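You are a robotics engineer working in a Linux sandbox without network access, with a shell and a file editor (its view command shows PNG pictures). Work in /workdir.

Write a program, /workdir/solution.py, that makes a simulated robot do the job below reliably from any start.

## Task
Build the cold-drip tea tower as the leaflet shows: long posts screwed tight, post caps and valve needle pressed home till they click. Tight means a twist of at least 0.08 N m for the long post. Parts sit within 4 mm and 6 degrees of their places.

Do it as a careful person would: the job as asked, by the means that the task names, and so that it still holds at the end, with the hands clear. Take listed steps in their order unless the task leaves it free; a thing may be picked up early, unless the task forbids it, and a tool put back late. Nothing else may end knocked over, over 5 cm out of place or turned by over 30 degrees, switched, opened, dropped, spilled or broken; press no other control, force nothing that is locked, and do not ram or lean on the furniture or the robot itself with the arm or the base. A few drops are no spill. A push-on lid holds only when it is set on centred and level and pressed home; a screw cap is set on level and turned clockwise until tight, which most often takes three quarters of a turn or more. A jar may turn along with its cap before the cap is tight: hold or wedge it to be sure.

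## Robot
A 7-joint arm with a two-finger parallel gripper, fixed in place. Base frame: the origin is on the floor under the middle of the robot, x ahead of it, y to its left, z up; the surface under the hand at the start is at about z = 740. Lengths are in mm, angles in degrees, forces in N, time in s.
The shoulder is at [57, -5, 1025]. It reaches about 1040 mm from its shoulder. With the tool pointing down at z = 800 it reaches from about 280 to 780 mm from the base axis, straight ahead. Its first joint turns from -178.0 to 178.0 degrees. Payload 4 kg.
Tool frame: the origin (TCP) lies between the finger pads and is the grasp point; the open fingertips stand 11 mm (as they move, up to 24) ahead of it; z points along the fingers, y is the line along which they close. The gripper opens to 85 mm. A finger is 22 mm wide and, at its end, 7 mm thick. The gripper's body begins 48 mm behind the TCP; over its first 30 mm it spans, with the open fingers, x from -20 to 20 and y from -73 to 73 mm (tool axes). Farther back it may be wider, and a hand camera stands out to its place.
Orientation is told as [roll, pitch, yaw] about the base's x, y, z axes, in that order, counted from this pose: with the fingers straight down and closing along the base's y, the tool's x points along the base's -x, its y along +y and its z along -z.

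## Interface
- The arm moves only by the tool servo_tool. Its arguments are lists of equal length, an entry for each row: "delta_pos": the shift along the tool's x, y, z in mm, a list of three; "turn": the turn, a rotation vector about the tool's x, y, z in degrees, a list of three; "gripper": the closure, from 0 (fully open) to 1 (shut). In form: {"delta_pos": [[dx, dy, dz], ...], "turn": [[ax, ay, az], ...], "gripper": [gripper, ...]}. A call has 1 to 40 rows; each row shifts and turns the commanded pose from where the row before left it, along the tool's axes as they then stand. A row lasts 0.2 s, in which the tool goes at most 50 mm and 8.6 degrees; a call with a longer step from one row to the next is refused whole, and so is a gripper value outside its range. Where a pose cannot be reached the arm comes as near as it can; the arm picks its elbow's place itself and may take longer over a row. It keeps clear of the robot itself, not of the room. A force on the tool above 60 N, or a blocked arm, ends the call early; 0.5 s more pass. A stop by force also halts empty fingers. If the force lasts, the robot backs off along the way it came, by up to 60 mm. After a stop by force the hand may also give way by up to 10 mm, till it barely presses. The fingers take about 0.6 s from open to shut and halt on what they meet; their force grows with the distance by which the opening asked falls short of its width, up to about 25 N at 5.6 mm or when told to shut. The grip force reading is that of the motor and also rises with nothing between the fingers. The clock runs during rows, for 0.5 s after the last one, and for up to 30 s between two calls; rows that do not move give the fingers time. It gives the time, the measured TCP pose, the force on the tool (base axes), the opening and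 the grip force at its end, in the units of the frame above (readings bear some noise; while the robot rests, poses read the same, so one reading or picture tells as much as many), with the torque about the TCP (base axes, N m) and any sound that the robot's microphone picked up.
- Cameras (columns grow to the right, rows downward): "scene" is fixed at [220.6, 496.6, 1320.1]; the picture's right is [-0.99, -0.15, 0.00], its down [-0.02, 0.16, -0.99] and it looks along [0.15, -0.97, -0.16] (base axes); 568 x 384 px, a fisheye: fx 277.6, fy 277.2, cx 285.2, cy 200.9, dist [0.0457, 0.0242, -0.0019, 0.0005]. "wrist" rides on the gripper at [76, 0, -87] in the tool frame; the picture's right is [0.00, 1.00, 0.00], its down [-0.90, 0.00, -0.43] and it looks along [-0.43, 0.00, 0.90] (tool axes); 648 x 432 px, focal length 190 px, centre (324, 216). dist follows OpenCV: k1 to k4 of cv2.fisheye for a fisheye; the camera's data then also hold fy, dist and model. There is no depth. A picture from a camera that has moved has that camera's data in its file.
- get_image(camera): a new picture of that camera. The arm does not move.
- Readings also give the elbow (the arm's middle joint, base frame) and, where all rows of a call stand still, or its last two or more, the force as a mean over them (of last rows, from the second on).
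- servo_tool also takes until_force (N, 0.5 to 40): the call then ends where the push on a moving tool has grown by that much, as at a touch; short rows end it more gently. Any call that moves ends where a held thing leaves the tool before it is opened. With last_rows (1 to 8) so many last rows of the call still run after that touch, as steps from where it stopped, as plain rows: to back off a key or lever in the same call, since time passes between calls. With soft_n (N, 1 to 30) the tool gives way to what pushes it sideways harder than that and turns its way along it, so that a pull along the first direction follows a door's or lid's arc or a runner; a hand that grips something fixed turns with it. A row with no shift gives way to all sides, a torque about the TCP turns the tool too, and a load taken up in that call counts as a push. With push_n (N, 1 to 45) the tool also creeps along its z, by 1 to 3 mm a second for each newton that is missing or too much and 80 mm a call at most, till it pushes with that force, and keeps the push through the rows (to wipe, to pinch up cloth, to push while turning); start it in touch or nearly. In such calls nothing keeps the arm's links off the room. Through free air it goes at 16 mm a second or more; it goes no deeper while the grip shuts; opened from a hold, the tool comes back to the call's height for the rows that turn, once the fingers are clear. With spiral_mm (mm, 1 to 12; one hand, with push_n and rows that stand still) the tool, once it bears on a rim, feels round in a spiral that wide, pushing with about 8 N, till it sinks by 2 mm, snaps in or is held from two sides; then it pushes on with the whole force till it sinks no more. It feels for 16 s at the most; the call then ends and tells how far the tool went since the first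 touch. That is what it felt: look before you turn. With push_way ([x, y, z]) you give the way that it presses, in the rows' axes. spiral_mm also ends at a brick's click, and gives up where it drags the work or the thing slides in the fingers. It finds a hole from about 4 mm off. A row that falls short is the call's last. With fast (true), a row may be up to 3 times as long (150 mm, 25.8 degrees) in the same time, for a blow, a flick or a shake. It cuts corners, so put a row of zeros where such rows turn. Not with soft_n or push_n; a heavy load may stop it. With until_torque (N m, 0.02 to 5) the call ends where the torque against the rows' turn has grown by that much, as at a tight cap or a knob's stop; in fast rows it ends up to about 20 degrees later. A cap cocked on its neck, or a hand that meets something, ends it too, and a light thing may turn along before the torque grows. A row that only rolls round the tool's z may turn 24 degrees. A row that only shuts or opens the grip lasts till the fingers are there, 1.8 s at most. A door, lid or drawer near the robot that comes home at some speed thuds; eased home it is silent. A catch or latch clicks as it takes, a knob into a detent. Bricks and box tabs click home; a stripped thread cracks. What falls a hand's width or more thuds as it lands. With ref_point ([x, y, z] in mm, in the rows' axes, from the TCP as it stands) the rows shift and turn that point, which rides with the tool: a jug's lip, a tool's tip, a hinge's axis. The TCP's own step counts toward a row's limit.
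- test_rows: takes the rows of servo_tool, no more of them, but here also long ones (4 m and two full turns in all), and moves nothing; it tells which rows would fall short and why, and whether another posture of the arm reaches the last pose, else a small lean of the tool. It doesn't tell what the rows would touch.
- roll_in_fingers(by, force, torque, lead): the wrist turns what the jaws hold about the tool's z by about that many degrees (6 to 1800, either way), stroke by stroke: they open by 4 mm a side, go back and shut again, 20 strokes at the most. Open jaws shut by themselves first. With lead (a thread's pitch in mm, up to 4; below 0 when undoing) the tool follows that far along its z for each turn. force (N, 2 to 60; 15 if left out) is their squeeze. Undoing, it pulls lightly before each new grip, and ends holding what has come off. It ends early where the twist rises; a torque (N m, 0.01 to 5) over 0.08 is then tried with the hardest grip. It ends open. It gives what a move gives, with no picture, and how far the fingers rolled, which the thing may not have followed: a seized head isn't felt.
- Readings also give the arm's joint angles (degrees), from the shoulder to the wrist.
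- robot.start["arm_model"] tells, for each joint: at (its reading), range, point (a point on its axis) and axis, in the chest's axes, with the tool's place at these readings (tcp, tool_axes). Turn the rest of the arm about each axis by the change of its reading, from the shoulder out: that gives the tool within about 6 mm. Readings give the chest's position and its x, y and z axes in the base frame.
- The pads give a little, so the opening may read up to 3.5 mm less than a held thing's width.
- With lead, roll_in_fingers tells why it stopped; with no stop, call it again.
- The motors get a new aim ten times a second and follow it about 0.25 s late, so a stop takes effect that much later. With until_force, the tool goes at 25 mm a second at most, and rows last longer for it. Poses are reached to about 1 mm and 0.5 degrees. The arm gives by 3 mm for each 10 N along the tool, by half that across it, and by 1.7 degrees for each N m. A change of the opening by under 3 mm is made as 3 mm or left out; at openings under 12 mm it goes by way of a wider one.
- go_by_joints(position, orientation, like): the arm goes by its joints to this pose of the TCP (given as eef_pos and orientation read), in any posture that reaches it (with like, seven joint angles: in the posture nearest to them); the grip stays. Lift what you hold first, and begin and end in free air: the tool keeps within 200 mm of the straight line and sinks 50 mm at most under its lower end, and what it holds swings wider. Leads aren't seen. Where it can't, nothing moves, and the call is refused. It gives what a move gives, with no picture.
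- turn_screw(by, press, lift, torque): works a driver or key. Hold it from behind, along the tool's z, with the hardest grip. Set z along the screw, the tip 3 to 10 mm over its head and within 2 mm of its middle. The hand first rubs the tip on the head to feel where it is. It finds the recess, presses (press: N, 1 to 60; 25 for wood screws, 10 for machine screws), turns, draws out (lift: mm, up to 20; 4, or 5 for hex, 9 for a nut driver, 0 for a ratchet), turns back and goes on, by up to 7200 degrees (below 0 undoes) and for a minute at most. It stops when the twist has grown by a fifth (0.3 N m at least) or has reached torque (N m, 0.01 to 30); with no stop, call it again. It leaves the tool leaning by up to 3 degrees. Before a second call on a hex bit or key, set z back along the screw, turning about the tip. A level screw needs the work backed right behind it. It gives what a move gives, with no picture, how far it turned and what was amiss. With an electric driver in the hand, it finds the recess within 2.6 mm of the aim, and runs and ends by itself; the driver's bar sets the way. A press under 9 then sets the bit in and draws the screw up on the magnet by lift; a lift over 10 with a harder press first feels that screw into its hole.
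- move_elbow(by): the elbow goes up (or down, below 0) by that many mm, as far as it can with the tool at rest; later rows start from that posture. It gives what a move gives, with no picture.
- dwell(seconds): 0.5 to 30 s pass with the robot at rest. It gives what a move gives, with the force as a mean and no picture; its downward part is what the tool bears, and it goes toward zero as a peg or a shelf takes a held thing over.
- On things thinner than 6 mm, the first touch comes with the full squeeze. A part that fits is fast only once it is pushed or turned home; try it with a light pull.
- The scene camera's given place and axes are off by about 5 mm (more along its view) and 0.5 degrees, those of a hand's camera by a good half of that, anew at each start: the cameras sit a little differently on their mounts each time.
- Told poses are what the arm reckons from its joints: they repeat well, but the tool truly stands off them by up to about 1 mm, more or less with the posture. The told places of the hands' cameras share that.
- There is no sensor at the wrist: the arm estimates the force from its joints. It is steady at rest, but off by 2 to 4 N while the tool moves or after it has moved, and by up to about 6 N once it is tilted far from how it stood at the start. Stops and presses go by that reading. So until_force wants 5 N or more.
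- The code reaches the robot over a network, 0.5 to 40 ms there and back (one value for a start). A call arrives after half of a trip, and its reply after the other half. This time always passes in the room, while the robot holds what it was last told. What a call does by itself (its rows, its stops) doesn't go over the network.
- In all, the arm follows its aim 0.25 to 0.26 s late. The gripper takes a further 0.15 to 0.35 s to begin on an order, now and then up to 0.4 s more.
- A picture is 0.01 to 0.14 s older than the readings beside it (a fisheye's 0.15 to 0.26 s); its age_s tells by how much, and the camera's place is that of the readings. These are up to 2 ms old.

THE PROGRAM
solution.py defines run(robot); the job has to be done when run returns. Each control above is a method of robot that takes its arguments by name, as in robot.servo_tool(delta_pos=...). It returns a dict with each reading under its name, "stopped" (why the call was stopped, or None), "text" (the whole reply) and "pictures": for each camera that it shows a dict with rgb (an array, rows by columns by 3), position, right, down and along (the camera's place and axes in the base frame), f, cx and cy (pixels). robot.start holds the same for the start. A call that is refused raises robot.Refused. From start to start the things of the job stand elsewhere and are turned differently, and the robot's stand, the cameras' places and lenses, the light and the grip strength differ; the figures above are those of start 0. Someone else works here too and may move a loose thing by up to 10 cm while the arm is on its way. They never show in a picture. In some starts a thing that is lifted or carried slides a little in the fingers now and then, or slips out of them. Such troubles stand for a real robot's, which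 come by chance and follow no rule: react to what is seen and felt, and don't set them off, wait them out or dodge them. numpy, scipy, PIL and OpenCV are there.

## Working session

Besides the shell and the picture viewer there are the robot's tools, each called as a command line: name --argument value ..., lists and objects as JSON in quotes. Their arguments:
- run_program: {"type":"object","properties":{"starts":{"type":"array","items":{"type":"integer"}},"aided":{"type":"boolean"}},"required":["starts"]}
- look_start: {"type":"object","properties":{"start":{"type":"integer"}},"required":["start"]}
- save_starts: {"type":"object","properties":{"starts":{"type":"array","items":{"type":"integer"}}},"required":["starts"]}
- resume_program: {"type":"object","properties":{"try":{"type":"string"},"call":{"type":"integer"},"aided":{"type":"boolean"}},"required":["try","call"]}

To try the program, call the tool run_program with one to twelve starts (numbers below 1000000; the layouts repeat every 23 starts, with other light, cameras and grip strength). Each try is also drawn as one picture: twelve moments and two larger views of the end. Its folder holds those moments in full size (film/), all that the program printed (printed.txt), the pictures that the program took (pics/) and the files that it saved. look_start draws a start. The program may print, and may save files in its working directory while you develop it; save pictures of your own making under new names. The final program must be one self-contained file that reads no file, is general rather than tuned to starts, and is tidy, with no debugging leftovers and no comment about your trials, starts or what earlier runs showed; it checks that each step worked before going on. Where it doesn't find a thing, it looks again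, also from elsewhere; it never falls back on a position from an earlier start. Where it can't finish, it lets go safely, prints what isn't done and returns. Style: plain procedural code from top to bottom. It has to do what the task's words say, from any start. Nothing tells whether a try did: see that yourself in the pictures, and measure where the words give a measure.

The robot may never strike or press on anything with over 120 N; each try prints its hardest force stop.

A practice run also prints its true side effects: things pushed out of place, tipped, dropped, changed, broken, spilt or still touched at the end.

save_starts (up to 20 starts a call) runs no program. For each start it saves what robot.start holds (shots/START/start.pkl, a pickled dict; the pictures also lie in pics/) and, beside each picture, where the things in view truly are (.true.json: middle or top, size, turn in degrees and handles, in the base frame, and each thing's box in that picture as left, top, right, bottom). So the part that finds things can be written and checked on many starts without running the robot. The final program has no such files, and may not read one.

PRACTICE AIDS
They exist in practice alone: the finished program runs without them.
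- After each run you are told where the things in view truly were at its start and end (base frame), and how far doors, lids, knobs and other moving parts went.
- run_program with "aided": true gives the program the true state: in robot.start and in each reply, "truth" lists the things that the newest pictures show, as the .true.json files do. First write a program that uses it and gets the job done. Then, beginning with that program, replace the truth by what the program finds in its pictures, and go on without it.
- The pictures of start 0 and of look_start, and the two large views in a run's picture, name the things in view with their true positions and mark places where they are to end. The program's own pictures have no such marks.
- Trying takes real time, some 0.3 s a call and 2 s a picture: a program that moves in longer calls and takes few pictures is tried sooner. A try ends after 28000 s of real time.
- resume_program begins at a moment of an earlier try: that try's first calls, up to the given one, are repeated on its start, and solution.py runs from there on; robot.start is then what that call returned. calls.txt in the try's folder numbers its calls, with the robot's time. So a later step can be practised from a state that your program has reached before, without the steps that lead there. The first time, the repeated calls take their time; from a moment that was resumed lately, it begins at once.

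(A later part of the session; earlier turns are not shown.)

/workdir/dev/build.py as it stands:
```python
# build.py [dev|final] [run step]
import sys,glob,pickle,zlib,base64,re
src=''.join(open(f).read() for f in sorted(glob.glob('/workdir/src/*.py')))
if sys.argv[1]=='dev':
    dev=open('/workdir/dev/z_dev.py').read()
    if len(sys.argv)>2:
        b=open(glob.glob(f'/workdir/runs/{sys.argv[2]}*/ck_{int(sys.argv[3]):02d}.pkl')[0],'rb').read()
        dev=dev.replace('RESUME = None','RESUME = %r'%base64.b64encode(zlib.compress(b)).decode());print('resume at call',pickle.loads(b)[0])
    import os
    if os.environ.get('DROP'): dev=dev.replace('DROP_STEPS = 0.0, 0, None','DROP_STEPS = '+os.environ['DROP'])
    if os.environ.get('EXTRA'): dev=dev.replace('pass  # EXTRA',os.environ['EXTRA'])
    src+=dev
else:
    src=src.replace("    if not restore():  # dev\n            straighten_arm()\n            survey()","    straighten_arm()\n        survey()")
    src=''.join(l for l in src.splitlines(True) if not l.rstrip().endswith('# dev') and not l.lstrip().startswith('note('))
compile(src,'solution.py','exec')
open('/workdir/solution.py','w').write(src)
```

resume_program --try "058_start144" --call 516 --aided true

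```text
start 144: the program ran to its end; ended at 1377 s after 72 calls; force stops 0; side effects: none; picture: runs/060_start144/film.png
truly, at the start (base frame, mm): tower base middle [464.0, -70.0, 757.0], turned -90.0 degrees; short post middle [505.0, 315.0, 791.0], turned 94.0 degrees; short post middle [555.0, 319.0, 791.0], turned 94.0 degrees; short post middle [605.0, 322.0, 791.0], turned 94.0 degrees; shelf ring middle [350.0, 147.0, 747.0], turned 106.0 degrees; shelf ring middle [526.0, 189.0, 747.0], turned 177.0 degrees; glass carafe middle [612.0, -251.0, 779.0], turned 0.0 degrees; carafe funnel middle [303.0, -108.0, 748.0], turned -12.0 degrees; short leaf glass middle [736.0, -321.0, 776.0], turned 70.0 degrees; tall water glass middle [409.0, -590.0, 787.0], turned -141.0 degrees; stemmed leaf filter middle [331.0, -198.0, 777.0], turned -5.0 degrees; drip spreader middle [532.0, -570.0, 748.0], turned 46.0 degrees; ice grid middle [295.0, -327.0, 773.0], turned 141.0 degrees; wooden lid middle [322.0, -428.0, 748.0], turned -112.0 degrees; long post middle [502.0, 363.0, 827.0], turned 94.0 degrees; post cap middle [592.0, -141.0, 750.0], turned -4.0 degrees
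truly, at the end (base frame, mm): tower base middle [464.0, -70.0, 757.0], turned -90.0 degrees; short post middle [431.0, -128.0, 959.0], turned 45.0 degrees; short post middle [530.0, -70.0, 959.0], turned 106.0 degrees; short post middle [431.0, -14.0, 959.0], turned 60.0 degrees; shelf ring middle [464.0, -71.0, 906.0], turned -90.0 degrees; shelf ring middle [366.0, 149.0, 747.0], turned 176.0 degrees; glass carafe middle [463.0, -71.0, 803.0], turned -34.0 degrees; short leaf glass middle [464.0, -72.0, 894.0], turned 85.0 degrees; tall water glass middle [409.0, -590.0, 787.0], turned -141.0 degrees; drip spreader middle [463.0, -72.0, 932.0], turned 81.0 degrees; ice grid middle [295.0, -327.0, 773.0], turned 141.0 degrees; wooden lid middle [322.0, -428.0, 748.0], turned -112.0 degrees; long post middle [431.0, -128.0, 845.0], turned 61.0 degrees; post cap middle [592.0, -141.0, 750.0], turned -4.0 degrees; long post middle [530.0, -70.0, 845.0], turned 53.0 degrees; post cap middle [476.0, -303.0, 750.0], turned 30.0 degrees
END done 12 cpu 37 time 1376.8 MB 203
```

```bash
cd /workdir && cut -c1-200 runs/060_start144/log.txt; head -12 runs/060_start144/moves.txt | cut -c1-220
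```

```text
[516] STEP 11 short post
[516] PUSH [561.61 288.55 747.94 -57.14  -4.16] 100 0 0 7 90
[518]   elbow [  45.4  -103.54   34.27] [ 19.67 -38.32   4.92] [49.4, 52.0, 45.8, 68.4, -36.1, 73.3, -91.0] [37.5, 47.2, 18.8, 67.7, -14.8, 67.3, -104.2]
[539]   guess short post [425. 279. 748.] 90 0.76
[539] found again [('short post', array([425., 279., 748.]), 90, -176, 0.72)]
[539]   way [470.62 282.39 747.94 -57.16  -3.94] merit -14.75 open 34 tilt 56.0 terms [ 38.95 441.84 767.9  144.99 -19.51 -27.85]
[550]   hover [-0.34  0.96  0.  ] 0.74
[557]   close [ 0.43 -0.19  0.  ] 0.74 off [-0.91  0.17  0.36 -0.24  0.15  0.36]
[559]   width 15.6
[559]   in hand [ 1.28  0.   -0.79 -0.    0.3   0.  ]
[562]   held [-0.21  0.04 -0.37 -0.    0.19 -0.  ] 0.74 free [ 0.01  0.05 -0.48 -0.    0.31 -0.  ] 0.76
[575]   elbow [  39.18 -110.44   27.59] [ 19.93 -47.89   5.  ] [51.0, 39.8, 46.0, 87.5, 27.9, 74.3, -105.2] [37.9, 35.0, 22.4, 87.1, 40.1, 81.3, -116.0]
[577]   held [-0.14 -0.04  0.04  0.05 -0.06 -0.  ] 0.87 free [-0.04 -0.05  0.33  0.05 -0.17 -0.  ] 0.87
[577]   tower [ 0.75  1.23 -0.05 -0.21  0.01 -0.17] 0.84
[580]     at 16 [ 0.22  0.36 -0.6   0.07 -0.33  0.13]
[583]     short 0.27 [0.23 0.33] [2.9, -1.0, -0.9] [-0.02, 0.09, -0.09]
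[587]   tower [-0.03 -0.25  0.34 -0.11 -0.07 -0.01] 0.91
[587]   seated [-0.07 -0.29] 0.82 off seat [0.19 0.3 ]
[588] PRINT END done 12 cpu 37 time 1376.8 MB 203
517 servo_tool 35 1259.7 [582.3, 283.2, 877.8] [-0.2, -0.1, 94.4] J [49.4, 52.0, 45.8, 68.4, -36.1, 73.3, -91.0] E [283.1, 249.1, 1280.0] F [0.0, -1.2, -1.2] 24.5 None []
518 move_elbow 0 1261.4 [582.3, 283.1, 877.7] [-0.1, -0.1, 94.4] J [37.5, 47.2, 18.8, 67.7, -14.8, 67.3, -104.2] E [309.2, 183.9, 1309.0] F [0.1, 0.3, -2.2] 24.5 None []
519 servo_tool 1 1262.5 [582.3, 283.1, 877.8] [-0.1, -0.1, 94.4] J [37.5, 47.2, 18.9, 67.7, -14.9, 67.3, -104.2] E [309.2, 183.9, 1309.0] F [0.1, 0.4, -2.3] 0.0 None []
520 servo_tool 28 1268.6 [582.2, 283.0, 767.9] [0.0, 0.0, 93.9] J [37.0, 55.3, 17.2, 73.0, -17.5, 54.2, -102.6] E [341.0, 204.0, 1263.0] F [0.4, 0.4, -0.2] 0.0 None []
521 servo_tool 34 1275.9 [483.9, 276.0, 768.5] [-0.1, 0.0, 94.4] J [43.3, 46.5, 16.7, 94.3, -18.2, 41.9, -103.4] E [287.0, 206.0, 1312.9] F [1.1, -0.8, -1.0] 0.0 None []
522 servo_tool 13 1279.0 [487.4, 276.0, 879.5] [-0.1, -0.1, 94.4] J [45.2, 36.8, 20.3, 88.6, -14.3, 57.1, -106.4] E [243.1, 176.0, 1360.1] F [-1.2, -1.0, -1.1] 0.0 None []
523 servo_tool 6 1280.7 [544.1, 221.0, 939.2] [-0.3, 0.0, 69.6] J [40.4, 36.4, 27.9, 78.4, -17.1, 69.1, -121.6] E [256.0, 159.0, 1361.8] F [0.4, 0.2, 0.0] 0.0 None []
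524 servo_tool 1 1282.2 [544.0, 221.1, 939.2] [-0.3, 0.1, 69.6] J [40.4, 36.4, 27.9, 78.4, -17.1, 69.1, -121.6] E [256.0, 159.0, 1361.8] F [0.4, 0.1, -0.2] 85.3 None []
526 servo_tool 13 1285.4 [629.3, 270.7, 939.2] [0.1, -0.3, 160.4] J [27.5, 49.7, 5.9, 49.2, -4.7, 81.6, -42.5] E [347.0, 143.1, 1297.1] F [0.6, -1.1, -2.1] 85.3 None []
528 servo_tool 14 1288.8 [580.5, 357.3, 940.0] [0.2, -0.1, -100.8] J [29.2, 50.5, -14.1, 48.8, 11.1, 81.7, 39.2] E [345.2, 152.9, 1294.0] F [0.5, -1.0, -0.7] 85.3 None []
530 servo_tool 13 1292.0 [494.0, 306.9, 939.1] [0.3, 0.0, -9.8] J [14.9, 40.1, -37.2, 76.9, 24.3, 70.7, 116.8] E [321.0, 63.1, 1349.0] F [1.7, -0.6, -1.6] 85.3 None []
532 servo_tool 4 1296.6 [379.8, 285.8, 883.2] [0.3, 0.0, -3.5] J [14.6, 33.2, -39.7, 103.1, 25.8, 52.8, 110.9] E [281.0, 51.0, 1379.0] F [0.4, 0.5, -0.1] 85.3 None []
```

```bash
cd /workdir && python dev/build.py dev && grep -n "^DROP_RATE" solution.py && cat dev/L.py dev/ends.py && df -h . | tail -1
```

```text
2223:DROP_RATE, DROP_SALT, DROP_STEPS = 0.0, 0, None
# L.py runprefix [pattern]: digest of the logs
import sys,glob,re
for f in sorted(glob.glob(f'/workdir/runs/{sys.argv[1]}*/log.txt')):
    print('==',f.split('/')[-2]);step=''
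    for l in open(f):
        l=re.sub(r' +',' ',l.rstrip())
        if 'STEP' in l: step=l.split('STEP ')[1];n=0
        w=l.split()[1] if len(l.split())>1 else ''
        show=w in('PRINT','LOST','gone','found','ASIDE','SOUND','NOTE','guess') and 'snap' not in l and 'thud' not in l or w=='STOP' and 'twist' not in l and 'FORCED' not in l
        if w=='held': held=l
        if w=='SLID': l=held+' SLID';show=True
        if w=='held' and float(l.split('free')[0].split()[-1])<.4 and float(l.split()[-1])<.5: show=True
        if w=='short' and float(l.split()[2])>(5 if re.search('post|cap|needle',step) else 1.8): show=True
        if w=='seated':
            v=[float(x) for x in re.findall(r'-?\d+\.\d*',l)]
            if v[2]<.45 or max(abs(v[3]),abs(v[4]))>2.2: show=True
        if w=='tower' and 'found' not in l and float(l.split()[-1])<.5: show=True
        if len(sys.argv)>2 and re.search(sys.argv[2],step+' '+l): show=True
        if show: print('  ',step,'|',l[:170])
# final true offsets from the base's axis
import sys,glob,pickle,numpy as np
np.set_printoptions(precision=1,suppress=True,linewidth=200)
cols=['glass carafe','carafe funnel','shelf ring','short leaf glass','stemmed leaf filter','drip spreader','shelf ring2','tall water glass','copper valve needle','ice grid','wooden lid']
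print(' '*12,[c.split()[-1][:6] for c in cols])
for pre in sys.argv[1:]:
  for f in sorted(glob.glob(f'/workdir/runs/{pre}*/truth.pkl')):
    T=pickle.load(open(f,'rb'));last={}
    for c,t in T:
        b=[x for x in t if x['name']=='tower base']
        if b: base=np.array(b[0]['centre'][:2])
        for x in t:
            d=np.array(x['centre'][:2])-base
            if np.linalg.norm(d)<8: last[x['name']+('2' if x['name']=='shelf ring' and x['centre'][2]>950 else '')]=(d,x['tilt'])
    if 'drip spreader' in last: print(f.split('/')[-2],' '.join('%5.1f/%-2d'%(np.linalg.norm(last[c][0]),last[c][1]) if c in last else '    -   ' for c in cols))
/dev/vda        252G  7.5G   74G  10% /
```

```bash
cd /workdir && sed -i "s/if w=='tower' and 'found' not in l and/if w=='tower' and 'found' not in l and 'turned' not in l and/; s/show=w in('PRINT',/show=w in('PRINT','PUSH','UNTWIST','tight',/" dev/L.py && echo ok
```

```text
ok
```

run_program --starts '[139,145,146,147,148,149,150,151,152,153,154]' --aided true

```text
start 139: the program ran to its end; ended at 1421 s after 756 calls; force stops 0; side effects: none; picture: runs/061_start139/film.png
truly, at the start (base frame, mm): tower base middle [564.0, 30.0, 757.0], turned -90.0 degrees; short post middle [464.0, 425.0, 791.0], turned 80.0 degrees; short post middle [513.0, 416.0, 791.0], turned 80.0 degrees; short post middle [563.0, 408.0, 791.0], turned 80.0 degrees; shelf ring middle [457.0, 251.0, 747.0], turned 107.0 degrees; shelf ring middle [682.0, 272.0, 747.0], turned -96.0 degrees; glass carafe middle [754.0, -54.0, 779.0], turned 149.0 degrees; carafe funnel middle [394.0, 88.0, 748.0], turned -172.0 degrees; short leaf glass middle [777.0, -175.0, 776.0], turned -109.0 degrees; tall water glass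 middle [654.0, -478.0, 770.0], turned 2.0 degrees; stemmed leaf filter middle [492.0, -170.0, 777.0], turned -22.0 degrees; drip spreader middle [453.0, -285.0, 748.0], turned -107.0 degrees; ice grid middle [743.0, -377.0, 773.0], turned -102.0 degrees; wooden lid middle [393.0, -158.0, 748.0], turned 91.0 degrees; long post middle [472.0, 472.0, 827.0], turned 80.0 degrees; post cap middle [605.0, -176.0, 750.0], turned -90.0 degrees
truly, at the end (base frame, mm): tower base middle [564.0, 30.0, 757.0], turned -90.0 degrees; short post middle [531.0, 87.0, 959.0], turned 76.0 degrees; shelf ring middle [565.0, 30.0, 906.0], turned 150.0 degrees; shelf ring middle [565.0, 30.0, 987.0], turned -90.0 degrees; glass carafe middle [564.0, 29.0, 803.0], turned -142.0 degrees; tall water glass middle [564.0, 31.0, 1003.0], turned 142.0 degrees; ice grid middle [565.0, 30.0, 1031.0], turned -68.0 degrees; wooden lid middle [565.0, 30.0, 1052.0], turned 121.0 degrees; post cap middle [531.0, -27.0, 1005.0], turned -46.0 degrees; long post middle [531.0, 87.0, 845.0], turned 85.0 degrees; post cap middle [631.0, 30.0, 1005.0], turned 147.0 degrees; long post middle [630.0, 30.0, 845.0], turned -10.0 degrees; post cap middle [531.0, 87.0, 1005.0], turned -168.0 degrees; copper valve needle middle [565.0, 30.0, 1019.0], turned 35.0 degrees
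Trouble: the long post does not go into its seat
Trouble: the long post is not where it was
END done 20 cpu 93 time 1420.7 MB 382

start 145: the program ran to its end; ended at 1083 s after 541 calls; force stops 0; side effects: none; picture: runs/061_start145/film.png
truly, at the start (base frame, mm): tower base middle [451.0, -78.0, 757.0], turned -91.0 degrees; short post middle [525.0, 294.0, 791.0], turned 97.0 degrees; short post middle [574.0, 300.0, 791.0], turned 97.0 degrees; short post middle [624.0, 305.0, 791.0], turned 97.0 degrees; shelf ring middle [349.0, 142.0, 747.0], turned 110.0 degrees; shelf ring middle [541.0, 142.0, 747.0], turned 160.0 degrees; glass carafe middle [659.0, -156.0, 779.0], turned 95.0 degrees; carafe funnel middle [441.0, -521.0, 748.0], turned 5.0 degrees; short leaf glass middle [676.0, -270.0, 776.0], turned -131.0 degrees; tall water glass middle [287.0, -198.0, 787.0], turned 67.0 degrees; stemmed leaf filter middle [385.0, -226.0, 777.0], turned -125.0 degrees; drip spreader middle [511.0, -248.0, 748.0], turned -57.0 degrees; ice grid middle [452.0, -438.0, 773.0], turned 167.0 degrees; wooden lid middle [303.0, -441.0, 748.0], turned 4.0 degrees; long post middle [519.0, 342.0, 827.0], turned 97.0 degrees; post cap middle [383.0, -297.0, 750.0], turned -41.0 degrees
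truly, at the end (base frame, mm): tower base middle [451.0, -78.0, 757.0], turned -91.0 degrees; short post middle [417.0, -134.0, 959.0], turned 47.0 degrees; shelf ring middle [451.0, -78.0, 906.0], turned 29.0 degrees; shelf ring middle [451.0, -78.0, 987.0], turned 149.0 degrees; glass carafe middle [450.0, -77.0, 803.0], turned 49.0 degrees; short leaf glass middle [452.0, -78.0, 894.0], turned -117.0 degrees; tall water glass middle [451.0, -77.0, 1003.0], turned 95.0 degrees; ice grid middle [451.0, -77.0, 1031.0], turned -154.0 degrees; wooden lid middle [451.0, -77.0, 1052.0], turned 53.0 degrees; long post middle [517.0, -79.0, 845.0], turned 51.0 degrees; post cap middle [417.0, -134.0, 1005.0], turned -14.0 degrees; long post middle [417.0, -134.0, 845.0], turned 60.0 degrees; post cap middle [517.0, -79.0, 1005.0], turned -40.0 degrees; post cap middle [419.0, -20.0, 1005.0], turned -121.0 degrees; copper valve needle middle [451.0, -77.0, 1019.0], turned 52.0 degrees
END done 20 cpu 48 time 1083.3 MB 362

start 146: the program ran to its end; ended at 1128 s after 555 calls; force stops 0; side effects: none; picture: runs/061_start146/film.png
truly, at the start (base frame, mm): tower base middle [464.0, 80.0, 757.0], turned -90.0 degrees; short post middle [451.0, 440.0, 791.0], turned 99.0 degrees; short post middle [501.0, 448.0, 791.0], turned 99.0 degrees; short post middle [550.0, 456.0, 791.0], turned 99.0 degrees; shelf ring middle [349.0, 292.0, 747.0], turned 110.0 degrees; shelf ring middle [541.0, 292.0, 747.0], turned 160.0 degrees; glass carafe middle [619.0, 82.0, 779.0], turned -94.0 degrees; carafe funnel middle [496.0, -61.0, 748.0], turned 163.0 degrees; short leaf glass middle [437.0, -238.0, 767.0], turned -53.0 degrees; tall water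 glass middle [706.0, -164.0, 787.0], turned 154.0 degrees; stemmed leaf filter middle [341.0, -232.0, 777.0], turned 72.0 degrees; drip spreader middle [287.0, -145.0, 748.0], turned -129.0 degrees; ice grid middle [456.0, -396.0, 773.0], turned -63.0 degrees; wooden lid middle [645.0, -64.0, 748.0], turned 58.0 degrees; long post middle [444.0, 488.0, 827.0], turned 99.0 degrees; post cap middle [305.0, 136.0, 750.0], turned 31.0 degrees
truly, at the end (base frame, mm): tower base middle [464.0, 80.0, 757.0], turned -90.0 degrees; short post middle [432.0, 23.0, 959.0], turned 70.0 degrees; short post middle [431.0, 137.0, 959.0], turned 84.0 degrees; shelf ring middle [465.0, 80.0, 987.0], turned 150.0 degrees; shelf ring middle [465.0, 80.0, 906.0], turned 150.0 degrees; glass carafe middle [465.0, 80.0, 803.0], turned -39.0 degrees; carafe funnel middle [465.0, 79.0, 843.0], turned -75.0 degrees; short leaf glass middle [465.0, 79.0, 894.0], turned -144.0 degrees; tall water glass middle [464.0, 80.0, 1003.0], turned 179.0 degrees; drip spreader middle [465.0, 78.0, 932.0], turned -84.0 degrees; ice grid middle [465.0, 80.0, 1031.0], turned -8.0 degrees; wooden lid middle [464.0, 80.0, 1052.0], turned 73.0 degrees; long post middle [432.0, 23.0, 845.0], turned 76.0 degrees; post cap middle [432.0, 23.0, 1005.0], turned 161.0 degrees; long post middle [530.0, 80.0, 845.0], turned 59.0 degrees; post cap middle [531.0, 80.0, 1005.0], turned 5.0 degrees
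END done 20 cpu 61 time 1128.0 MB 385

start 147: the program ran to its end; ended at 1186 s after 589 calls; force stops 0; side effects: none; picture: runs/061_start147/film.png
truly, at the start (base frame, mm): tower base middle [464.0, 80.0, 757.0], turned -90.0 degrees; short post middle [487.0, 459.0, 791.0], turned 108.0 degrees; short post middle [535.0, 474.0, 791.0], turned 108.0 degrees; short post middle [583.0, 490.0, 791.0], turned 108.0 degrees; shelf ring middle [349.0, 292.0, 747.0], turned 110.0 degrees; shelf ring middle [577.0, 308.0, 747.0], turned 168.0 degrees; glass carafe middle [647.0, 7.0, 779.0], turned 173.0 degrees; carafe funnel middle [628.0, 120.0, 748.0], turned -133.0 degrees; short leaf glass middle [524.0, -352.0, 766.0], turned -178.0 degrees; tall water glass middle [748.0, -151.0, 787.0], turned 62.0 degrees; stemmed leaf filter middle [319.0, 80.0, 777.0], turned -161.0 degrees; drip spreader middle [433.0, -82.0, 748.0], turned 142.0 degrees; ice grid middle [654.0, -84.0, 773.0], turned -65.0 degrees; wooden lid middle [448.0, -453.0, 748.0], turned -145.0 degrees; long post middle [473.0, 505.0, 827.0], turned 108.0 degrees; post cap middle [262.0, -130.0, 750.0], turned -26.0 degrees
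truly, at the end (base frame, mm): tower base middle [464.0, 80.0, 757.0], turned -90.0 degrees; short post middle [432.0, 137.0, 959.0], turned 88.0 degrees; shelf ring middle [464.0, 80.0, 987.0], turned 150.0 degrees; shelf ring middle [464.0, 81.0, 906.0], turned 150.0 degrees; glass carafe middle [465.0, 80.0, 803.0], turned -126.0 degrees; tall water glass middle [465.0, 81.0, 1003.0], turned 82.0 degrees; ice grid middle [465.0, 81.0, 1031.0], turned -50.0 degrees; wooden lid middle [465.0, 81.0, 1052.0], turned -175.0 degrees; long post middle [431.0, 137.0, 845.0], turned 102.0 degrees; post cap middle [432.0, 23.0, 1005.0], turned 19.0 degrees; post cap middle [531.0, 80.0, 1005.0], turned 8.0 degrees; long post middle [530.0, 80.0, 845.0], turned 74.0 degrees; post cap middle [432.0, 137.0, 1005.0], turned 77.0 degrees; copper valve needle middle [465.0, 81.0, 1019.0], turned 67.0 degrees
END done 20 cpu 57 time 1185.9 MB 367

start 148: the program ran to its end; ended at 1132 s after 580 calls; force stops 0; side effects: none; picture: runs/061_start148/film.png
truly, at the start (base frame, mm): tower base middle [614.0, 30.0, 757.0], turned -90.0 degrees; short post middle [537.0, 400.0, 791.0], turned 98.0 degrees; short post middle [586.0, 407.0, 791.0], turned 98.0 degrees; short post middle [636.0, 414.0, 791.0], turned 98.0 degrees; shelf ring middle [512.0, 245.0, 747.0], turned 114.0 degrees; shelf ring middle [726.0, 235.0, 747.0], turned 175.0 degrees; glass carafe middle [863.0, -92.0, 779.0], turned 36.0 degrees; carafe funnel middle [578.0, -461.0, 748.0], turned -51.0 degrees; short leaf glass middle [466.0, -312.0, 776.0], turned -179.0 degrees; tall water glass middle [835.0, -259.0, 787.0], turned 2.0 degrees; stemmed leaf filter middle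 [620.0, -134.0, 777.0], turned 1.0 degrees; drip spreader middle [559.0, -275.0, 748.0], turned 95.0 degrees; ice grid middle [492.0, -442.0, 773.0], turned 75.0 degrees; wooden lid middle [458.0, -161.0, 748.0], turned 146.0 degrees; long post middle [530.0, 448.0, 827.0], turned 98.0 degrees; post cap middle [781.0, 4.0, 750.0], turned 64.0 degrees
truly, at the end (base frame, mm): tower base middle [615.0, 30.0, 757.0], turned -90.0 degrees; short post middle [582.0, 87.0, 959.0], turned 80.0 degrees; short post middle [681.0, 30.0, 959.0], turned 64.0 degrees; shelf ring middle [615.0, 30.0, 987.0], turned 150.0 degrees; shelf ring middle [615.0, 30.0, 906.0], turned -90.0 degrees; glass carafe middle [615.0, 30.0, 803.0], turned 103.0 degrees; carafe funnel middle [614.0, 30.0, 843.0], turned -11.0 degrees; short leaf glass middle [616.0, 30.0, 894.0], turned -134.0 degrees; tall water glass middle [616.0, 31.0, 1003.0], turned 17.0 degrees; drip spreader middle [617.0, 30.0, 932.0], turned 130.0 degrees; ice grid middle [616.0, 30.0, 1031.0], turned 125.0 degrees; wooden lid middle [617.0, 31.0, 1052.0], turned 170.0 degrees; long post middle [581.0, 87.0, 845.0], turned 90.0 degrees; post cap middle [681.0, 30.0, 1005.0], turned 34.0 degrees; long post middle [582.0, -27.0, 845.0], turned 57.0 degrees; post cap middle [582.0, -27.0, 1005.0], turned -128.0 degrees
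END done 20 cpu 55 time 1131.6 MB 360

start 149: the program ran to its end; ended at 1090 s after 555 calls; force stops 0; side effects: none; picture: runs/061_start149/film.png
truly, at the start (base frame, mm): tower base middle [433.0, 70.0, 757.0], turned -84.0 degrees; short post middle [456.0, 471.0, 791.0], turned 77.0 degrees; short post middle [505.0, 460.0, 791.0], turned 77.0 degrees; short post middle [553.0, 448.0, 791.0], turned 77.0 degrees; shelf ring middle [349.0, 292.0, 747.0], turned 110.0 degrees; shelf ring middle [572.0, 292.0, 747.0], turned -165.0 degrees; glass carafe middle [508.0, -99.0, 779.0], turned -102.0 degrees; carafe funnel middle [407.0, -165.0, 748.0], turned -39.0 degrees; short leaf glass middle [663.0, 49.0, 776.0], turned -9.0 degrees; tall water glass middle [311.0, -167.0, 787.0], turned 94.0 degrees; stemmed leaf filter middle [687.0, -200.0, 777.0], turned -6.0 degrees; drip spreader middle [545.0, -434.0, 748.0], turned -146.0 degrees; ice grid middle [353.0, -373.0, 773.0], turned -44.0 degrees; wooden lid middle [272.0, -28.0, 748.0], turned -131.0 degrees; long post middle [467.0, 518.0, 827.0], turned 77.0 degrees; long post middle [516.0, 506.0, 827.0], turned 77.0 degrees
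truly, at the end (base frame, mm): tower base middle [434.0, 69.0, 757.0], turned -84.0 degrees; short post middle [395.0, 123.0, 959.0], turned 88.0 degrees; shelf ring middle [434.0, 70.0, 987.0], turned 156.0 degrees; shelf ring middle [434.0, 70.0, 906.0], turned 155.0 degrees; glass carafe middle [434.0, 69.0, 803.0], turned -26.0 degrees; short leaf glass middle [434.0, 70.0, 894.0], turned -3.0 degrees; tall water glass middle [434.0, 70.0, 1003.0], turned 140.0 degrees; drip spreader middle [434.0, 71.0, 932.0], turned -110.0 degrees; ice grid middle [434.0, 70.0, 1031.0], turned -8.0 degrees; wooden lid middle [434.0, 70.0, 1052.0], turned -100.0 degrees; long post middle [406.0, 9.0, 845.0], turned 27.0 degrees; post cap middle [407.0, 9.0, 1005.0], turned -14.0 degrees; long post middle [395.0, 123.0, 845.0], turned 72.0 degrees; post cap middle [395.0, 123.0, 1005.0], turned 111.0 degrees; long post middle [499.0, 76.0, 845.0], turned 43.0 degrees; post cap middle [500.0, 76.0, 1005.0], turned -153.0 degrees
END done 20 cpu 48 time 1089.6 MB 362

start 150: the program ran to its end; ended at 1182 s after 596 calls; force stops 0; side effects: none; picture: runs/061_start150/film.png
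truly, at the start (base frame, mm): tower base middle [514.0, -70.0, 757.0], turned -90.0 degrees; short post middle [441.0, 323.0, 791.0], turned 81.0 degrees; short post middle [491.0, 315.0, 791.0], turned 81.0 degrees; short post middle [540.0, 306.0, 791.0], turned 81.0 degrees; shelf ring middle [394.0, 166.0, 747.0], turned 109.0 degrees; shelf ring middle [591.0, 142.0, 747.0], turned 160.0 degrees; glass carafe middle [569.0, -255.0, 779.0], turned 171.0 degrees; carafe funnel middle [358.0, -2.0, 748.0], turned -83.0 degrees; short leaf glass middle [754.0, -162.0, 776.0], turned -2.0 degrees; tall water glass middle [590.0, -587.0, 787.0], turned 55.0 degrees; stemmed leaf filter middle [673.0, -128.0, 777.0], turned -32.0 degrees; drip spreader middle [810.0, -473.0, 748.0], turned -80.0 degrees; ice grid middle [416.0, -433.0, 773.0], turned -31.0 degrees; wooden lid middle [394.0, -245.0, 748.0], turned -35.0 degrees; long post middle [449.0, 370.0, 827.0], turned 81.0 degrees; post cap middle [472.0, -510.0, 750.0], turned 45.0 degrees
truly, at the end (base frame, mm): tower base middle [514.0, -70.0, 757.0], turned -90.0 degrees; short post middle [482.0, -13.0, 959.0], turned 66.0 degrees; short post middle [481.0, -127.0, 959.0], turned 51.0 degrees; shelf ring middle [515.0, -70.0, 906.0], turned 30.0 degrees; shelf ring middle [515.0, -70.0, 987.0], turned 150.0 degrees; glass carafe middle [515.0, -70.0, 803.0], turned 135.0 degrees; carafe funnel middle [515.0, -70.0, 843.0], turned -72.0 degrees; short leaf glass middle [516.0, -70.0, 894.0], turned 3.0 degrees; tall water glass middle [514.0, -71.0, 1003.0], turned 96.0 degrees; drip spreader middle [516.0, -69.0, 932.0], turned -106.0 degrees; ice grid middle [515.0, -70.0, 1031.0], turned 10.0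 degrees; wooden lid middle [515.0, -70.0, 1052.0], turned -11.0 degrees; long post middle [481.0, -127.0, 845.0], turned 56.0 degrees; post cap middle [581.0, -70.0, 1005.0], turned 93.0 degrees; long post middle [580.0, -70.0, 845.0], turned 35.0 degrees; post cap middle [481.0, -127.0, 1005.0], turned 175.0 degrees
Trouble: the funnel is not where it was
END done 20 cpu 64 time 1182.4 MB 361

start 151: the program ran to its end; ended at 1443 s after 724 calls; force stops 0; side effects: none; picture: runs/061_start151/film.png
truly, at the start (base frame, mm): tower base middle [500.0, 126.0, 757.0], turned 177.0 degrees; short post middle [450.0, 499.0, 791.0], turned 94.0 degrees; short post middle [500.0, 503.0, 791.0], turned 94.0 degrees; short post middle [550.0, 507.0, 791.0], turned 94.0 degrees; shelf ring middle [367.0, 345.0, 747.0], turned -1.0 degrees; shelf ring middle [559.0, 325.0, 747.0], turned 176.0 degrees; glass carafe middle [497.0, -44.0, 779.0], turned 78.0 degrees; carafe funnel middle [595.0, -26.0, 748.0], turned -157.0 degrees; short leaf glass middle [382.0, -169.0, 776.0], turned -90.0 degrees; tall water glass middle [450.0, -381.0, 787.0], turned -128.0 degrees; stemmed leaf filter middle [291.0, -116.0, 777.0], turned 172.0 degrees; drip spreader middle [303.0, -278.0, 748.0], turned -128.0 degrees; ice grid middle [419.0, -268.0, 773.0], turned 101.0 degrees; wooden lid middle [296.0, -8.0, 748.0], turned -26.0 degrees; long post middle [446.0, 547.0, 827.0], turned 94.0 degrees; post cap middle [444.0, -147.0, 750.0], turned 22.0 degrees
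truly, at the end (base frame, mm): tower base middle [500.0, 126.0, 757.0], turned 177.0 degrees; short post middle [560.0, 156.0, 959.0], turned 81.0 degrees; short post middle [445.0, 162.0, 959.0], turned 87.0 degrees; shelf ring middle [501.0, 126.0, 987.0], turned 57.0 degrees; shelf ring middle [501.0, 126.0, 906.0], turned 177.0 degrees; glass carafe middle [500.0, 126.0, 803.0], turned 47.0 degrees; carafe funnel middle [499.0, 126.0, 843.0], turned 175.0 degrees; short leaf glass middle [501.0, 126.0, 894.0], turned -40.0 degrees; tall water glass middle [501.0, 126.0, 1003.0], turned -86.0 degrees; ice grid middle [501.0, 126.0, 1031.0], turned 150.0 degrees; wooden lid middle [296.0, -8.0, 748.0], turned -26.0 degrees; long post middle [559.0, 156.0, 845.0], turned 93.0 degrees; post cap middle [445.0, 162.0, 1005.0], turned 64.0 degrees; long post middle [445.0, 162.0, 845.0], turned 85.0 degrees; post cap middle [497.0, 60.0, 1005.0], turned 111.0 degrees; post cap middle [560.0, 156.0, 1005.0], turned 82.0 degrees
Trouble: the lid is not where it was
Trouble: the lid is not where it was
Trouble: the lid is not where it was
Trouble: the ice grid slipped out of the fingers
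Trouble: not found: ice grid
Stopped: not found: ice grid
Not done: ice grid, lid
END done 18 cpu 132 time 1442.5 MB 387

start 152: the program ran to its end; ended at 1233 s after 627 calls; force stops 0; side effects: none; picture: runs/061_start152/film.png
truly, at the start (base frame, mm): tower base middle [514.0, 30.0, 757.0], turned -90.0 degrees; short post middle [482.0, 399.0, 791.0], turned 89.0 degrees; short post middle [532.0, 398.0, 791.0], turned 89.0 degrees; short post middle [582.0, 397.0, 791.0], turned 89.0 degrees; shelf ring middle [357.0, 259.0, 747.0], turned 7.0 degrees; shelf ring middle [600.0, 248.0, 747.0], turned -115.0 degrees; glass carafe middle [686.0, -13.0, 779.0], turned -100.0 degrees; carafe funnel middle [509.0, -175.0, 748.0], turned 69.0 degrees; short leaf glass middle [715.0, -125.0, 776.0], turned -124.0 degrees; tall water glass middle [726.0, -290.0, 787.0], turned 151.0 degrees; stemmed leaf filter middle [506.0, -373.0, 777.0], turned -168.0 degrees; drip spreader middle [419.0, -178.0, 748.0], turned 175.0 degrees; ice grid middle [364.0, -446.0, 773.0], turned 125.0 degrees; wooden lid middle [341.0, -51.0, 748.0], turned -50.0 degrees; long post middle [483.0, 447.0, 827.0], turned 89.0 degrees; post cap middle [370.0, 97.0, 750.0], turned 96.0 degrees
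truly, at the end (base frame, mm): tower base middle [514.0, 30.0, 757.0], turned -90.0 degrees; short post middle [581.0, 30.0, 959.0], turned 69.0 degrees; short post middle [482.0, 87.0, 959.0], turned 79.0 degrees; shelf ring middle [514.0, 30.0, 987.0], turned 30.0 degrees; shelf ring middle [515.0, 29.0, 906.0], turned -90.0 degrees; glass carafe middle [515.0, 30.0, 803.0], turned -100.0 degrees; short leaf glass middle [515.0, 29.0, 894.0], turned -108.0 degrees; tall water glass middle [513.0, 30.0, 1003.0], turned 177.0 degrees; ice grid middle [513.0, 30.0, 1031.0], turned 175.0 degrees; wooden lid middle [513.0, 30.0, 1052.0], turned -26.0 degrees; long post middle [580.0, 30.0, 845.0], turned 49.0 degrees; post cap middle [481.0, -27.0, 1005.0], turned -19.0 degrees; post cap middle [581.0, 30.0, 1005.0], turned 133.0 degrees; long post middle [481.0, 87.0, 845.0], turned 100.0 degrees; post cap middle [482.0, 87.0, 1005.0], turned -95.0 degrees; copper valve needle middle [513.0, 29.0, 1019.0], turned 49.0 degrees
Trouble: the cap slipped out of the fingers
Trouble: the lid is not where it was
END done 20 cpu 74 time 1233.2 MB 355

start 153: the program ran to its end; ended at 1074 s after 534 calls; force stops 0; side effects: none; picture: runs/061_start153/film.png
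truly, at the start (base frame, mm): tower base middle [514.0, -20.0, 757.0], turned -90.0 degrees; short post middle [548.0, 355.0, 791.0], turned 91.0 degrees; short post middle [598.0, 356.0, 791.0], turned 91.0 degrees; short post middle [648.0, 357.0, 791.0], turned 91.0 degrees; shelf ring middle [394.0, 196.0, 747.0], turned 110.0 degrees; shelf ring middle [604.0, 202.0, 747.0], turned 150.0 degrees; glass carafe middle [630.0, -193.0, 779.0], turned 30.0 degrees; carafe funnel middle [660.0, -47.0, 748.0], turned 1.0 degrees; short leaf glass middle [657.0, -305.0, 784.0], turned 86.0 degrees; tall water glass middle [376.0, -191.0, 787.0], turned 27.0 degrees; stemmed leaf filter middle [439.0, -508.0, 777.0], turned 130.0 degrees; drip spreader middle [556.0, -404.0, 748.0], turned -59.0 degrees; ice grid middle [318.0, -444.0, 773.0], turned -148.0 degrees; wooden lid middle [334.0, -69.0, 748.0], turned 122.0 degrees; long post middle [547.0, 403.0, 827.0], turned 91.0 degrees; post cap middle [354.0, -323.0, 750.0], turned 160.0 degrees
truly, at the end (base frame, mm): tower base middle [514.0, -20.0, 757.0], turned -90.0 degrees; short post middle [481.0, -77.0, 959.0], turned 56.0 degrees; shelf ring middle [514.0, -20.0, 906.0], turned 29.0 degrees; shelf ring middle [514.0, -20.0, 987.0], turned 149.0 degrees; glass carafe middle [514.0, -20.0, 803.0], turned -11.0 degrees; tall water glass middle [514.0, -21.0, 1003.0], turned 56.0 degrees; ice grid middle [513.0, -21.0, 1031.0], turned -88.0 degrees; wooden lid middle [513.0, -21.0, 1052.0], turned 15.0 degrees; post cap middle [481.0, -77.0, 1005.0], turned -160.0 degrees; long post middle [580.0, -20.0, 845.0], turned 56.0 degrees; post cap middle [482.0, 37.0, 1005.0], turned 21.0 degrees; long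 post middle [481.0, -77.0, 845.0], turned 81.0 degrees; post cap middle [580.0, -21.0, 1005.0], turned 36.0 degrees; copper valve needle middle [513.0, -21.0, 1019.0], turned 48.0 degrees
END done 20 cpu 50 time 1073.8 MB 365

start 154: the program ran to its end; ended at 1127 s after 579 calls; force stops 0; side effects: none; picture: runs/061_start154/film.png
truly, at the start (base frame, mm): tower base middle [540.0, -22.0, 757.0], turned -88.0 degrees; short post middle [596.0, 377.0, 791.0], turned 74.0 degrees; short post middle [645.0, 364.0, 791.0], turned 74.0 degrees; short post middle [693.0, 351.0, 791.0], turned 74.0 degrees; shelf ring middle [443.0, 196.0, 747.0], turned 109.0 degrees; shelf ring middle [645.0, 200.0, 747.0], turned 160.0 degrees; glass carafe middle [750.0, -151.0, 779.0], turned 167.0 degrees; carafe funnel middle [635.0, -221.0, 748.0], turned 41.0 degrees; short leaf glass middle [724.0, -231.0, 767.0], turned 2.0 degrees; tall water glass middle [536.0, -540.0, 787.0], turned 80.0 degrees; stemmed leaf filter middle [433.0, -207.0, 777.0], turned 116.0 degrees; drip spreader middle [376.0, 26.0, 748.0], turned -119.0 degrees; ice grid middle [435.0, -407.0, 773.0], turned -89.0 degrees; wooden lid middle [526.0, -298.0, 748.0], turned 27.0 degrees; long post middle [609.0, 424.0, 827.0], turned 74.0 degrees; post cap middle [359.0, -458.0, 750.0], turned 145.0 degrees
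truly, at the end (base frame, mm): tower base middle [540.0, -22.0, 757.0], turned -89.0 degrees; short post middle [607.0, -21.0, 959.0], turned 61.0 degrees; short post middle [506.0, 34.0, 959.0], turned 96.0 degrees; shelf ring middle [541.0, -22.0, 987.0], turned 152.0 degrees; shelf ring middle [541.0, -22.0, 906.0], turned 151.0 degrees; glass carafe middle [542.0, -23.0, 803.0], turned 68.0 degrees; carafe funnel middle [541.0, -22.0, 843.0], turned 63.0 degrees; short leaf glass middle [542.0, -23.0, 894.0], turned -73.0 degrees; tall water glass middle [541.0, -22.0, 1003.0], turned 117.0 degrees; drip spreader middle [543.0, -22.0, 932.0], turned -164.0 degrees; ice grid middle [542.0, -22.0, 1031.0], turned -47.0 degrees; wooden lid middle [542.0, -22.0, 1052.0], turned 53.0 degrees; long post middle [506.0, 34.0, 845.0], turned 71.0 degrees; post cap middle [607.0, -21.0, 1005.0], turned 163.0 degrees; long post middle [509.0, -80.0, 845.0], turned 43.0 degrees; post cap middle [509.0, -80.0, 1005.0], turned 2.0 degrees
END done 20 cpu 50 time 1127.2 MB 363
```

```bash
cd /workdir && python dev/L.py 061 | cut -c1-190
```

```text
== 061_start139
   0 long post | [41] ASIDE water glass [ 652.41 -432.66 769.7 0.79 -57.29] [ 397.79 -409.97 769.7 -11.93 56.04] 90.0 room 15.44
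   0 long post | [73] NOTE slid to 7.5
   0 long post | [74] held [-0.06 -0.6 -0.06 0.21 0.07 0. ] 0.5 free [ 0.08 -0.65 2.02 0.28 0.01 0. ] 0.65 SLID
   0 long post | [76] held [ 0.25 -0.07 0.06 0.06 0.25 0. ] 0.57 free [ 0.17 -0.08 0.94 0.1 0.99 -0. ] 0.65 SLID
   0 long post | [81] short 16.34 [-0.6 0.97] [-0.2, 0.3, 1.3] [-0.12, 0.13, -0.03]
   0 long post | [87] short 16.63 [-0.6 1.17] [0.4, 0.8, 0.9] [-0.13, 0.16, 0.02]
   0 long post | [90] held [-0.07 -0.01 -0.09 -0. 0.25 0. ] 0.54 free [ 0.02 -0.04 -0.24 0.03 0.8 -0. ] 0.61 SLID
   0 long post | [93] short 24.65 [1.22 0.18] [0.3, -0.7, 0.2] [-0.13, 0.06, -0.02]
   0 long post | [96] held [-0.02 0.04 0.04 -0.02 -0.24 -0. ] 0.56 free [ 0.05 0.06 0.15 -0.05 -1.04 -0. ] 0.63 SLID
   0 long post | [99] short 24.47 [2.39 1.21] [0.0, 0.6, -0.3] [-0.13, 0.12, 0.06]
   0 long post | [102] held [-0.38 -0.02 -0.15 0.02 -0.3 -0. ] 0.55 free [-0.08 0.02 0.46 0.01 -1.01 -0. ] 0.61 SLID
   0 long post | [107] short 15.93 [-0.3 -0.28] [-1.0, -0.6, 2.0] [0.01, -0.01, 0.02]
   0 long post | [110] held [ 0.01 0.07 -0.05 -0.04 0.27 0. ] 0.47 free [ 0.09 0.08 -0.73 -0.01 0.93 -0. ] 0.61 SLID
   0 long post | [112] short 24.8 [0.24 0.63] [-0.5, -0.4, 0.7] [0.2, 0.05, -0.05]
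   0 long post | [114] PRINT Trouble: the long post does not go into its seat
   0 long post | [121] short 37.71 [1.33 1.07] [1.2, 0.1, 1.1] [0.06, 0.32, -0.16]
   0 long post | [125] short 37.6 [0.94 2.1 ] [-0.3, -0.4, 1.6] [0.16, -0.01, 0.19]
   0 long post | [128] short 37.79 [-0.38 0.69] [1.6, -0.3, 0.9] [0.06, 0.11, -0.03]
   0 long post | [132] short 37.51 [1.29 2.01] [-0.2, -0.8, 2.0] [-0.02, 0.15, -0.02]
   0 long post | [136] short 37.49 [1.02 0.95] [0.5, -0.4, 0.6] [0.06, -0.05, 0.04]
   0 long post | [156] guess long post [577. 519. 769.] 77 0.43
   0 long post | [156] found again [('long post', array([578., 519., 768.]), 77, -128, 0.46)]
   0 long post | [169] held [ 0. -0.02 -0.03 -0.03 0.08 0. ] 0.57 free [-0.06 -0.04 9.28 -0.06 -0.23 -0. ] 0.75 SLID
   2 long post | [224] held [ 0.06 0.58 0.13 -0.18 0.05 -0. ] 0.65 free [-0.01 0.64 0.3 -0.26 -0.07 -0. ] 0.72 SLID
   2 long post | [226] held [-0.04 -0.15 -0.09 -0.01 -0.03 0. ] 0.36 free [-0.01 -0.27 -7.33 0.01 -0.13 0. ] 0.44
   2 long post | [235] held [ 0.01 -0.21 0.01 0.03 0. 0. ] 0.19 free [ -0.02 -0.41 -11.72 0.02 -0.25 0. ] 0.35
   2 long post | [235] held [ 0.01 -0.21 0.01 0.03 0. 0. ] 0.19 free [ -0.02 -0.41 -11.72 0.02 -0.25 0. ] 0.35 SLID
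   2 long post | [242] short 6.14 [0.3 0.18] [1.4, -1.0, 4.6] [-0.12, 0.06, 0.07]
   2 long post | [251] gone ['long post'] 0.01
   2 long post | [251] PRINT Trouble: the long post is not where it was
   2 long post | [268] guess long post [741. 90. 748.] 90 0.41
   2 long post | [268] found again [('long post', array([741., 89., 748.]), 90, -119, 0.48)]
   13 cap | [565] held [-0.52 -0.08 -0.35 -0. -0.03 0. ] 0.47 free [-0.15 -0.02 -1.29 -0.01 -1.69 -0. ] 0.58 SLID
   16 water glass | [675] tower [-0.24 -1.73 -0.03 0.02 -0.09 0.83] 0.49
   17 needle | [688] held [ 0.03 0.05 0.01 -0.01 0.04 -0. ] 0.41 free [ 0.09 0.06 12.1 0.01 0.14 -0. ] 0.68 SLID
   19 lid | [756] PRINT END done 20 cpu 93 time 1420.7 MB 382
== 061_start145
   13 cap | [368] held [-0.07 0.06 -0.06 -0. 0.02 -0. ] 0.38 free [-0.01 0.09 -0.07 -0. -0.1 -0. ] 0.43
   13 cap | [368] held [-0.07 0.06 -0.06 -0. 0.02 -0. ] 0.38 free [-0.01 0.09 -0.07 -0. -0.1 -0. ] 0.43 SLID
   14 cap | [398] held [-0.17 0.08 -0.1 0. -0.03 -0. ] 0.42 free [-0.07 0.08 -0.33 0.01 -0.81 -0. ] 0.51 SLID
   19 lid | [541] PRINT END done 20 cpu 48 time 1083.3 MB 362
== 061_start146
   19 lid | [555] PRINT END done 20 cpu 61 time 1128.0 MB 385
== 061_start147
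   0 long post | [43] ASIDE leaf glass [ 524.61 -317.01 763.61 0.14 -56.95] [ 331.5 -302.76 763.61 13.53 55.32] 83.7 room 17.5
   6 leaf glass | [249] held [ 0.65 -0.23 2.22 -0.07 -0.03 0. ] 0.63 free [ 0.94 -0.03 3.49 -0.07 -0.12 0. ] 0.7 SLID
   17 needle | [527] held [-0.16 -0.05 -0.17 0.07 0.09 -0. ] 0.77 free [-0.01 -0.08 -0.38 0.08 0.2 -0. ] 0.83 SLID
   19 lid | [589] PRINT END done 20 cpu 57 time 1185.9 MB 367
== 061_start148
   0 long post | [41] ASIDE carafe [864.77 -91.61 740. -0. -0. ] [ 736. -110. 740. 0. 0.] 0.0 room 14.12
   10 short post | [329] short 13.14 [ 0.02 -0.07] [-2.3, -1.0, 0.2] [0.2, -0.15, 0.14]
   17 needle | [512] short 81.41 [-1.23 -0.55] [0.9, -0.9, -0.5] [0.18, 0.2, 0.18]
   17 needle | [521] short 5.22 [1.94 0.11] [0.2, -0.4, -0.1] [0.09, 0.16, 0.17]
   19 lid | [580] PRINT END done 20 cpu 55 time 1131.6 MB 360
== 061_start149
   19 lid | [555] PRINT END done 20 cpu 48 time 1089.6 MB 362
== 061_start150
   1 long post | [79] held [-0.36 0.06 -0.2 0.01 -0.14 0. ] 0.73 free [-0.16 0.07 -0.63 0. -0.39 0. ] 0.8 SLID
   4 funnel | [152] PRINT Trouble: the funnel is not where it was
   4 funnel | [170] guess funnel [337. -71. 748.] 0 0.8
   4 funnel | [170] found again [('funnel', array([337., -71., 748.]), 0, 160, 0.75)]
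   8 spreader | [294] held [ 0.35 0.03 0.82 0.01 0.02 -0. ] 0.8 free [ 0.41 0.28 2.31 -0. 1.87 -0. ] 0.95 SLID
   13 cap | [419] held [-0.11 -0.27 -0.04 0. -0.04 -0. ] 0.3 free [-0.08 0.05 -1.73 -0. -0.78 0. ] 0.43
   13 cap | [419] held [-0.11 -0.27 -0.04 0. -0.04 -0. ] 0.3 free [-0.08 0.05 -1.73 -0. -0.78 0. ] 0.43 SLID
   17 needle | [526] short 9.28 [-0.83 0.12] [0.2, -0.9, 3.6] [0.23, -0.11, 0.0]
   19 lid | [596] PRINT END done 20 cpu 64 time 1182.4 MB 361
== 061_start151
   7 filter | [228] gone ['lid'] 0.8
   7 filter | [228] PRINT Trouble: the lid is not where it was
   7 filter | [248] guess lid [295. -8. 749.] 0 1.0
   7 filter | [248] found again [('lid', array([295., -8., 749.]), 0, -91, 1.0)]
   7 filter | [252] gone ['lid'] 0.81
   7 filter | [252] PRINT Trouble: the lid is not where it was
   7 filter | [272] guess lid [295. -8. 749.] 0 1.0
   7 filter | [272] found again [('lid', array([295., -8., 749.]), 0, -133, 1.0)]
   7 filter | [276] gone ['lid'] 0.8
   7 filter | [276] PRINT Trouble: the lid is not where it was
   7 filter | [298] guess lid [295. -8. 749.] 0 1.0
   7 filter | [298] found again [('lid', array([295., -8., 749.]), 0, -82, 0.99)]
   13 cap | [458] held [ 0.01 0.11 0.05 -0.01 -0.08 0. ] 0.62 free [-0.18 0.15 0.32 -0.02 -2.58 -0. ] 0.76 SLID
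   17 needle | [561] held [ 0.32 -0.09 0.25 -0.03 0.03 0. ] 0.61 free [-0. -0.01 0.86 -0. 0.23 0. ] 0.68 SLID
   17 needle | [563] held [ 0.51 0.05 0.47 -0.03 -0.17 -0. ] 0.77 free [-0.01 0.06 1.58 -0.07 -0.17 -0. ] 0.83 SLID
   18 ice grid | [588] held [ 0.49 0.03 0.5 -0.03 0.05 0. ] 0.49 free [-0.04 -0.01 5.64 -0.05 -0.57 -0. ] 0.81 SLID
   18 ice grid | [595] STOP stopped in row 12: the held thing left the tool; the commanded pose is now the measured one
   18 ice grid | [595] PRINT Trouble: the ice grid slipped out of the fingers
   18 ice grid | [664] guess ice grid [390. 83. 992.] 130 0.27
   18 ice grid | [673] guess ice grid [ 406. 169. 1016.] 39 0.13
   18 ice grid | [707] guess ice grid [595. 71. 756.] 106 0.27
   18 ice grid | [723] PRINT Trouble: not found: ice gridTraceback (most recent call last):
  File "/workdir/dev/L.py", line 7, in <module>
    if 'STEP' in l: step=l.split('STEP ')[1];n=0
                         ~~~~~~~~~~~~~~~~^^^
IndexError: list index out of range
```

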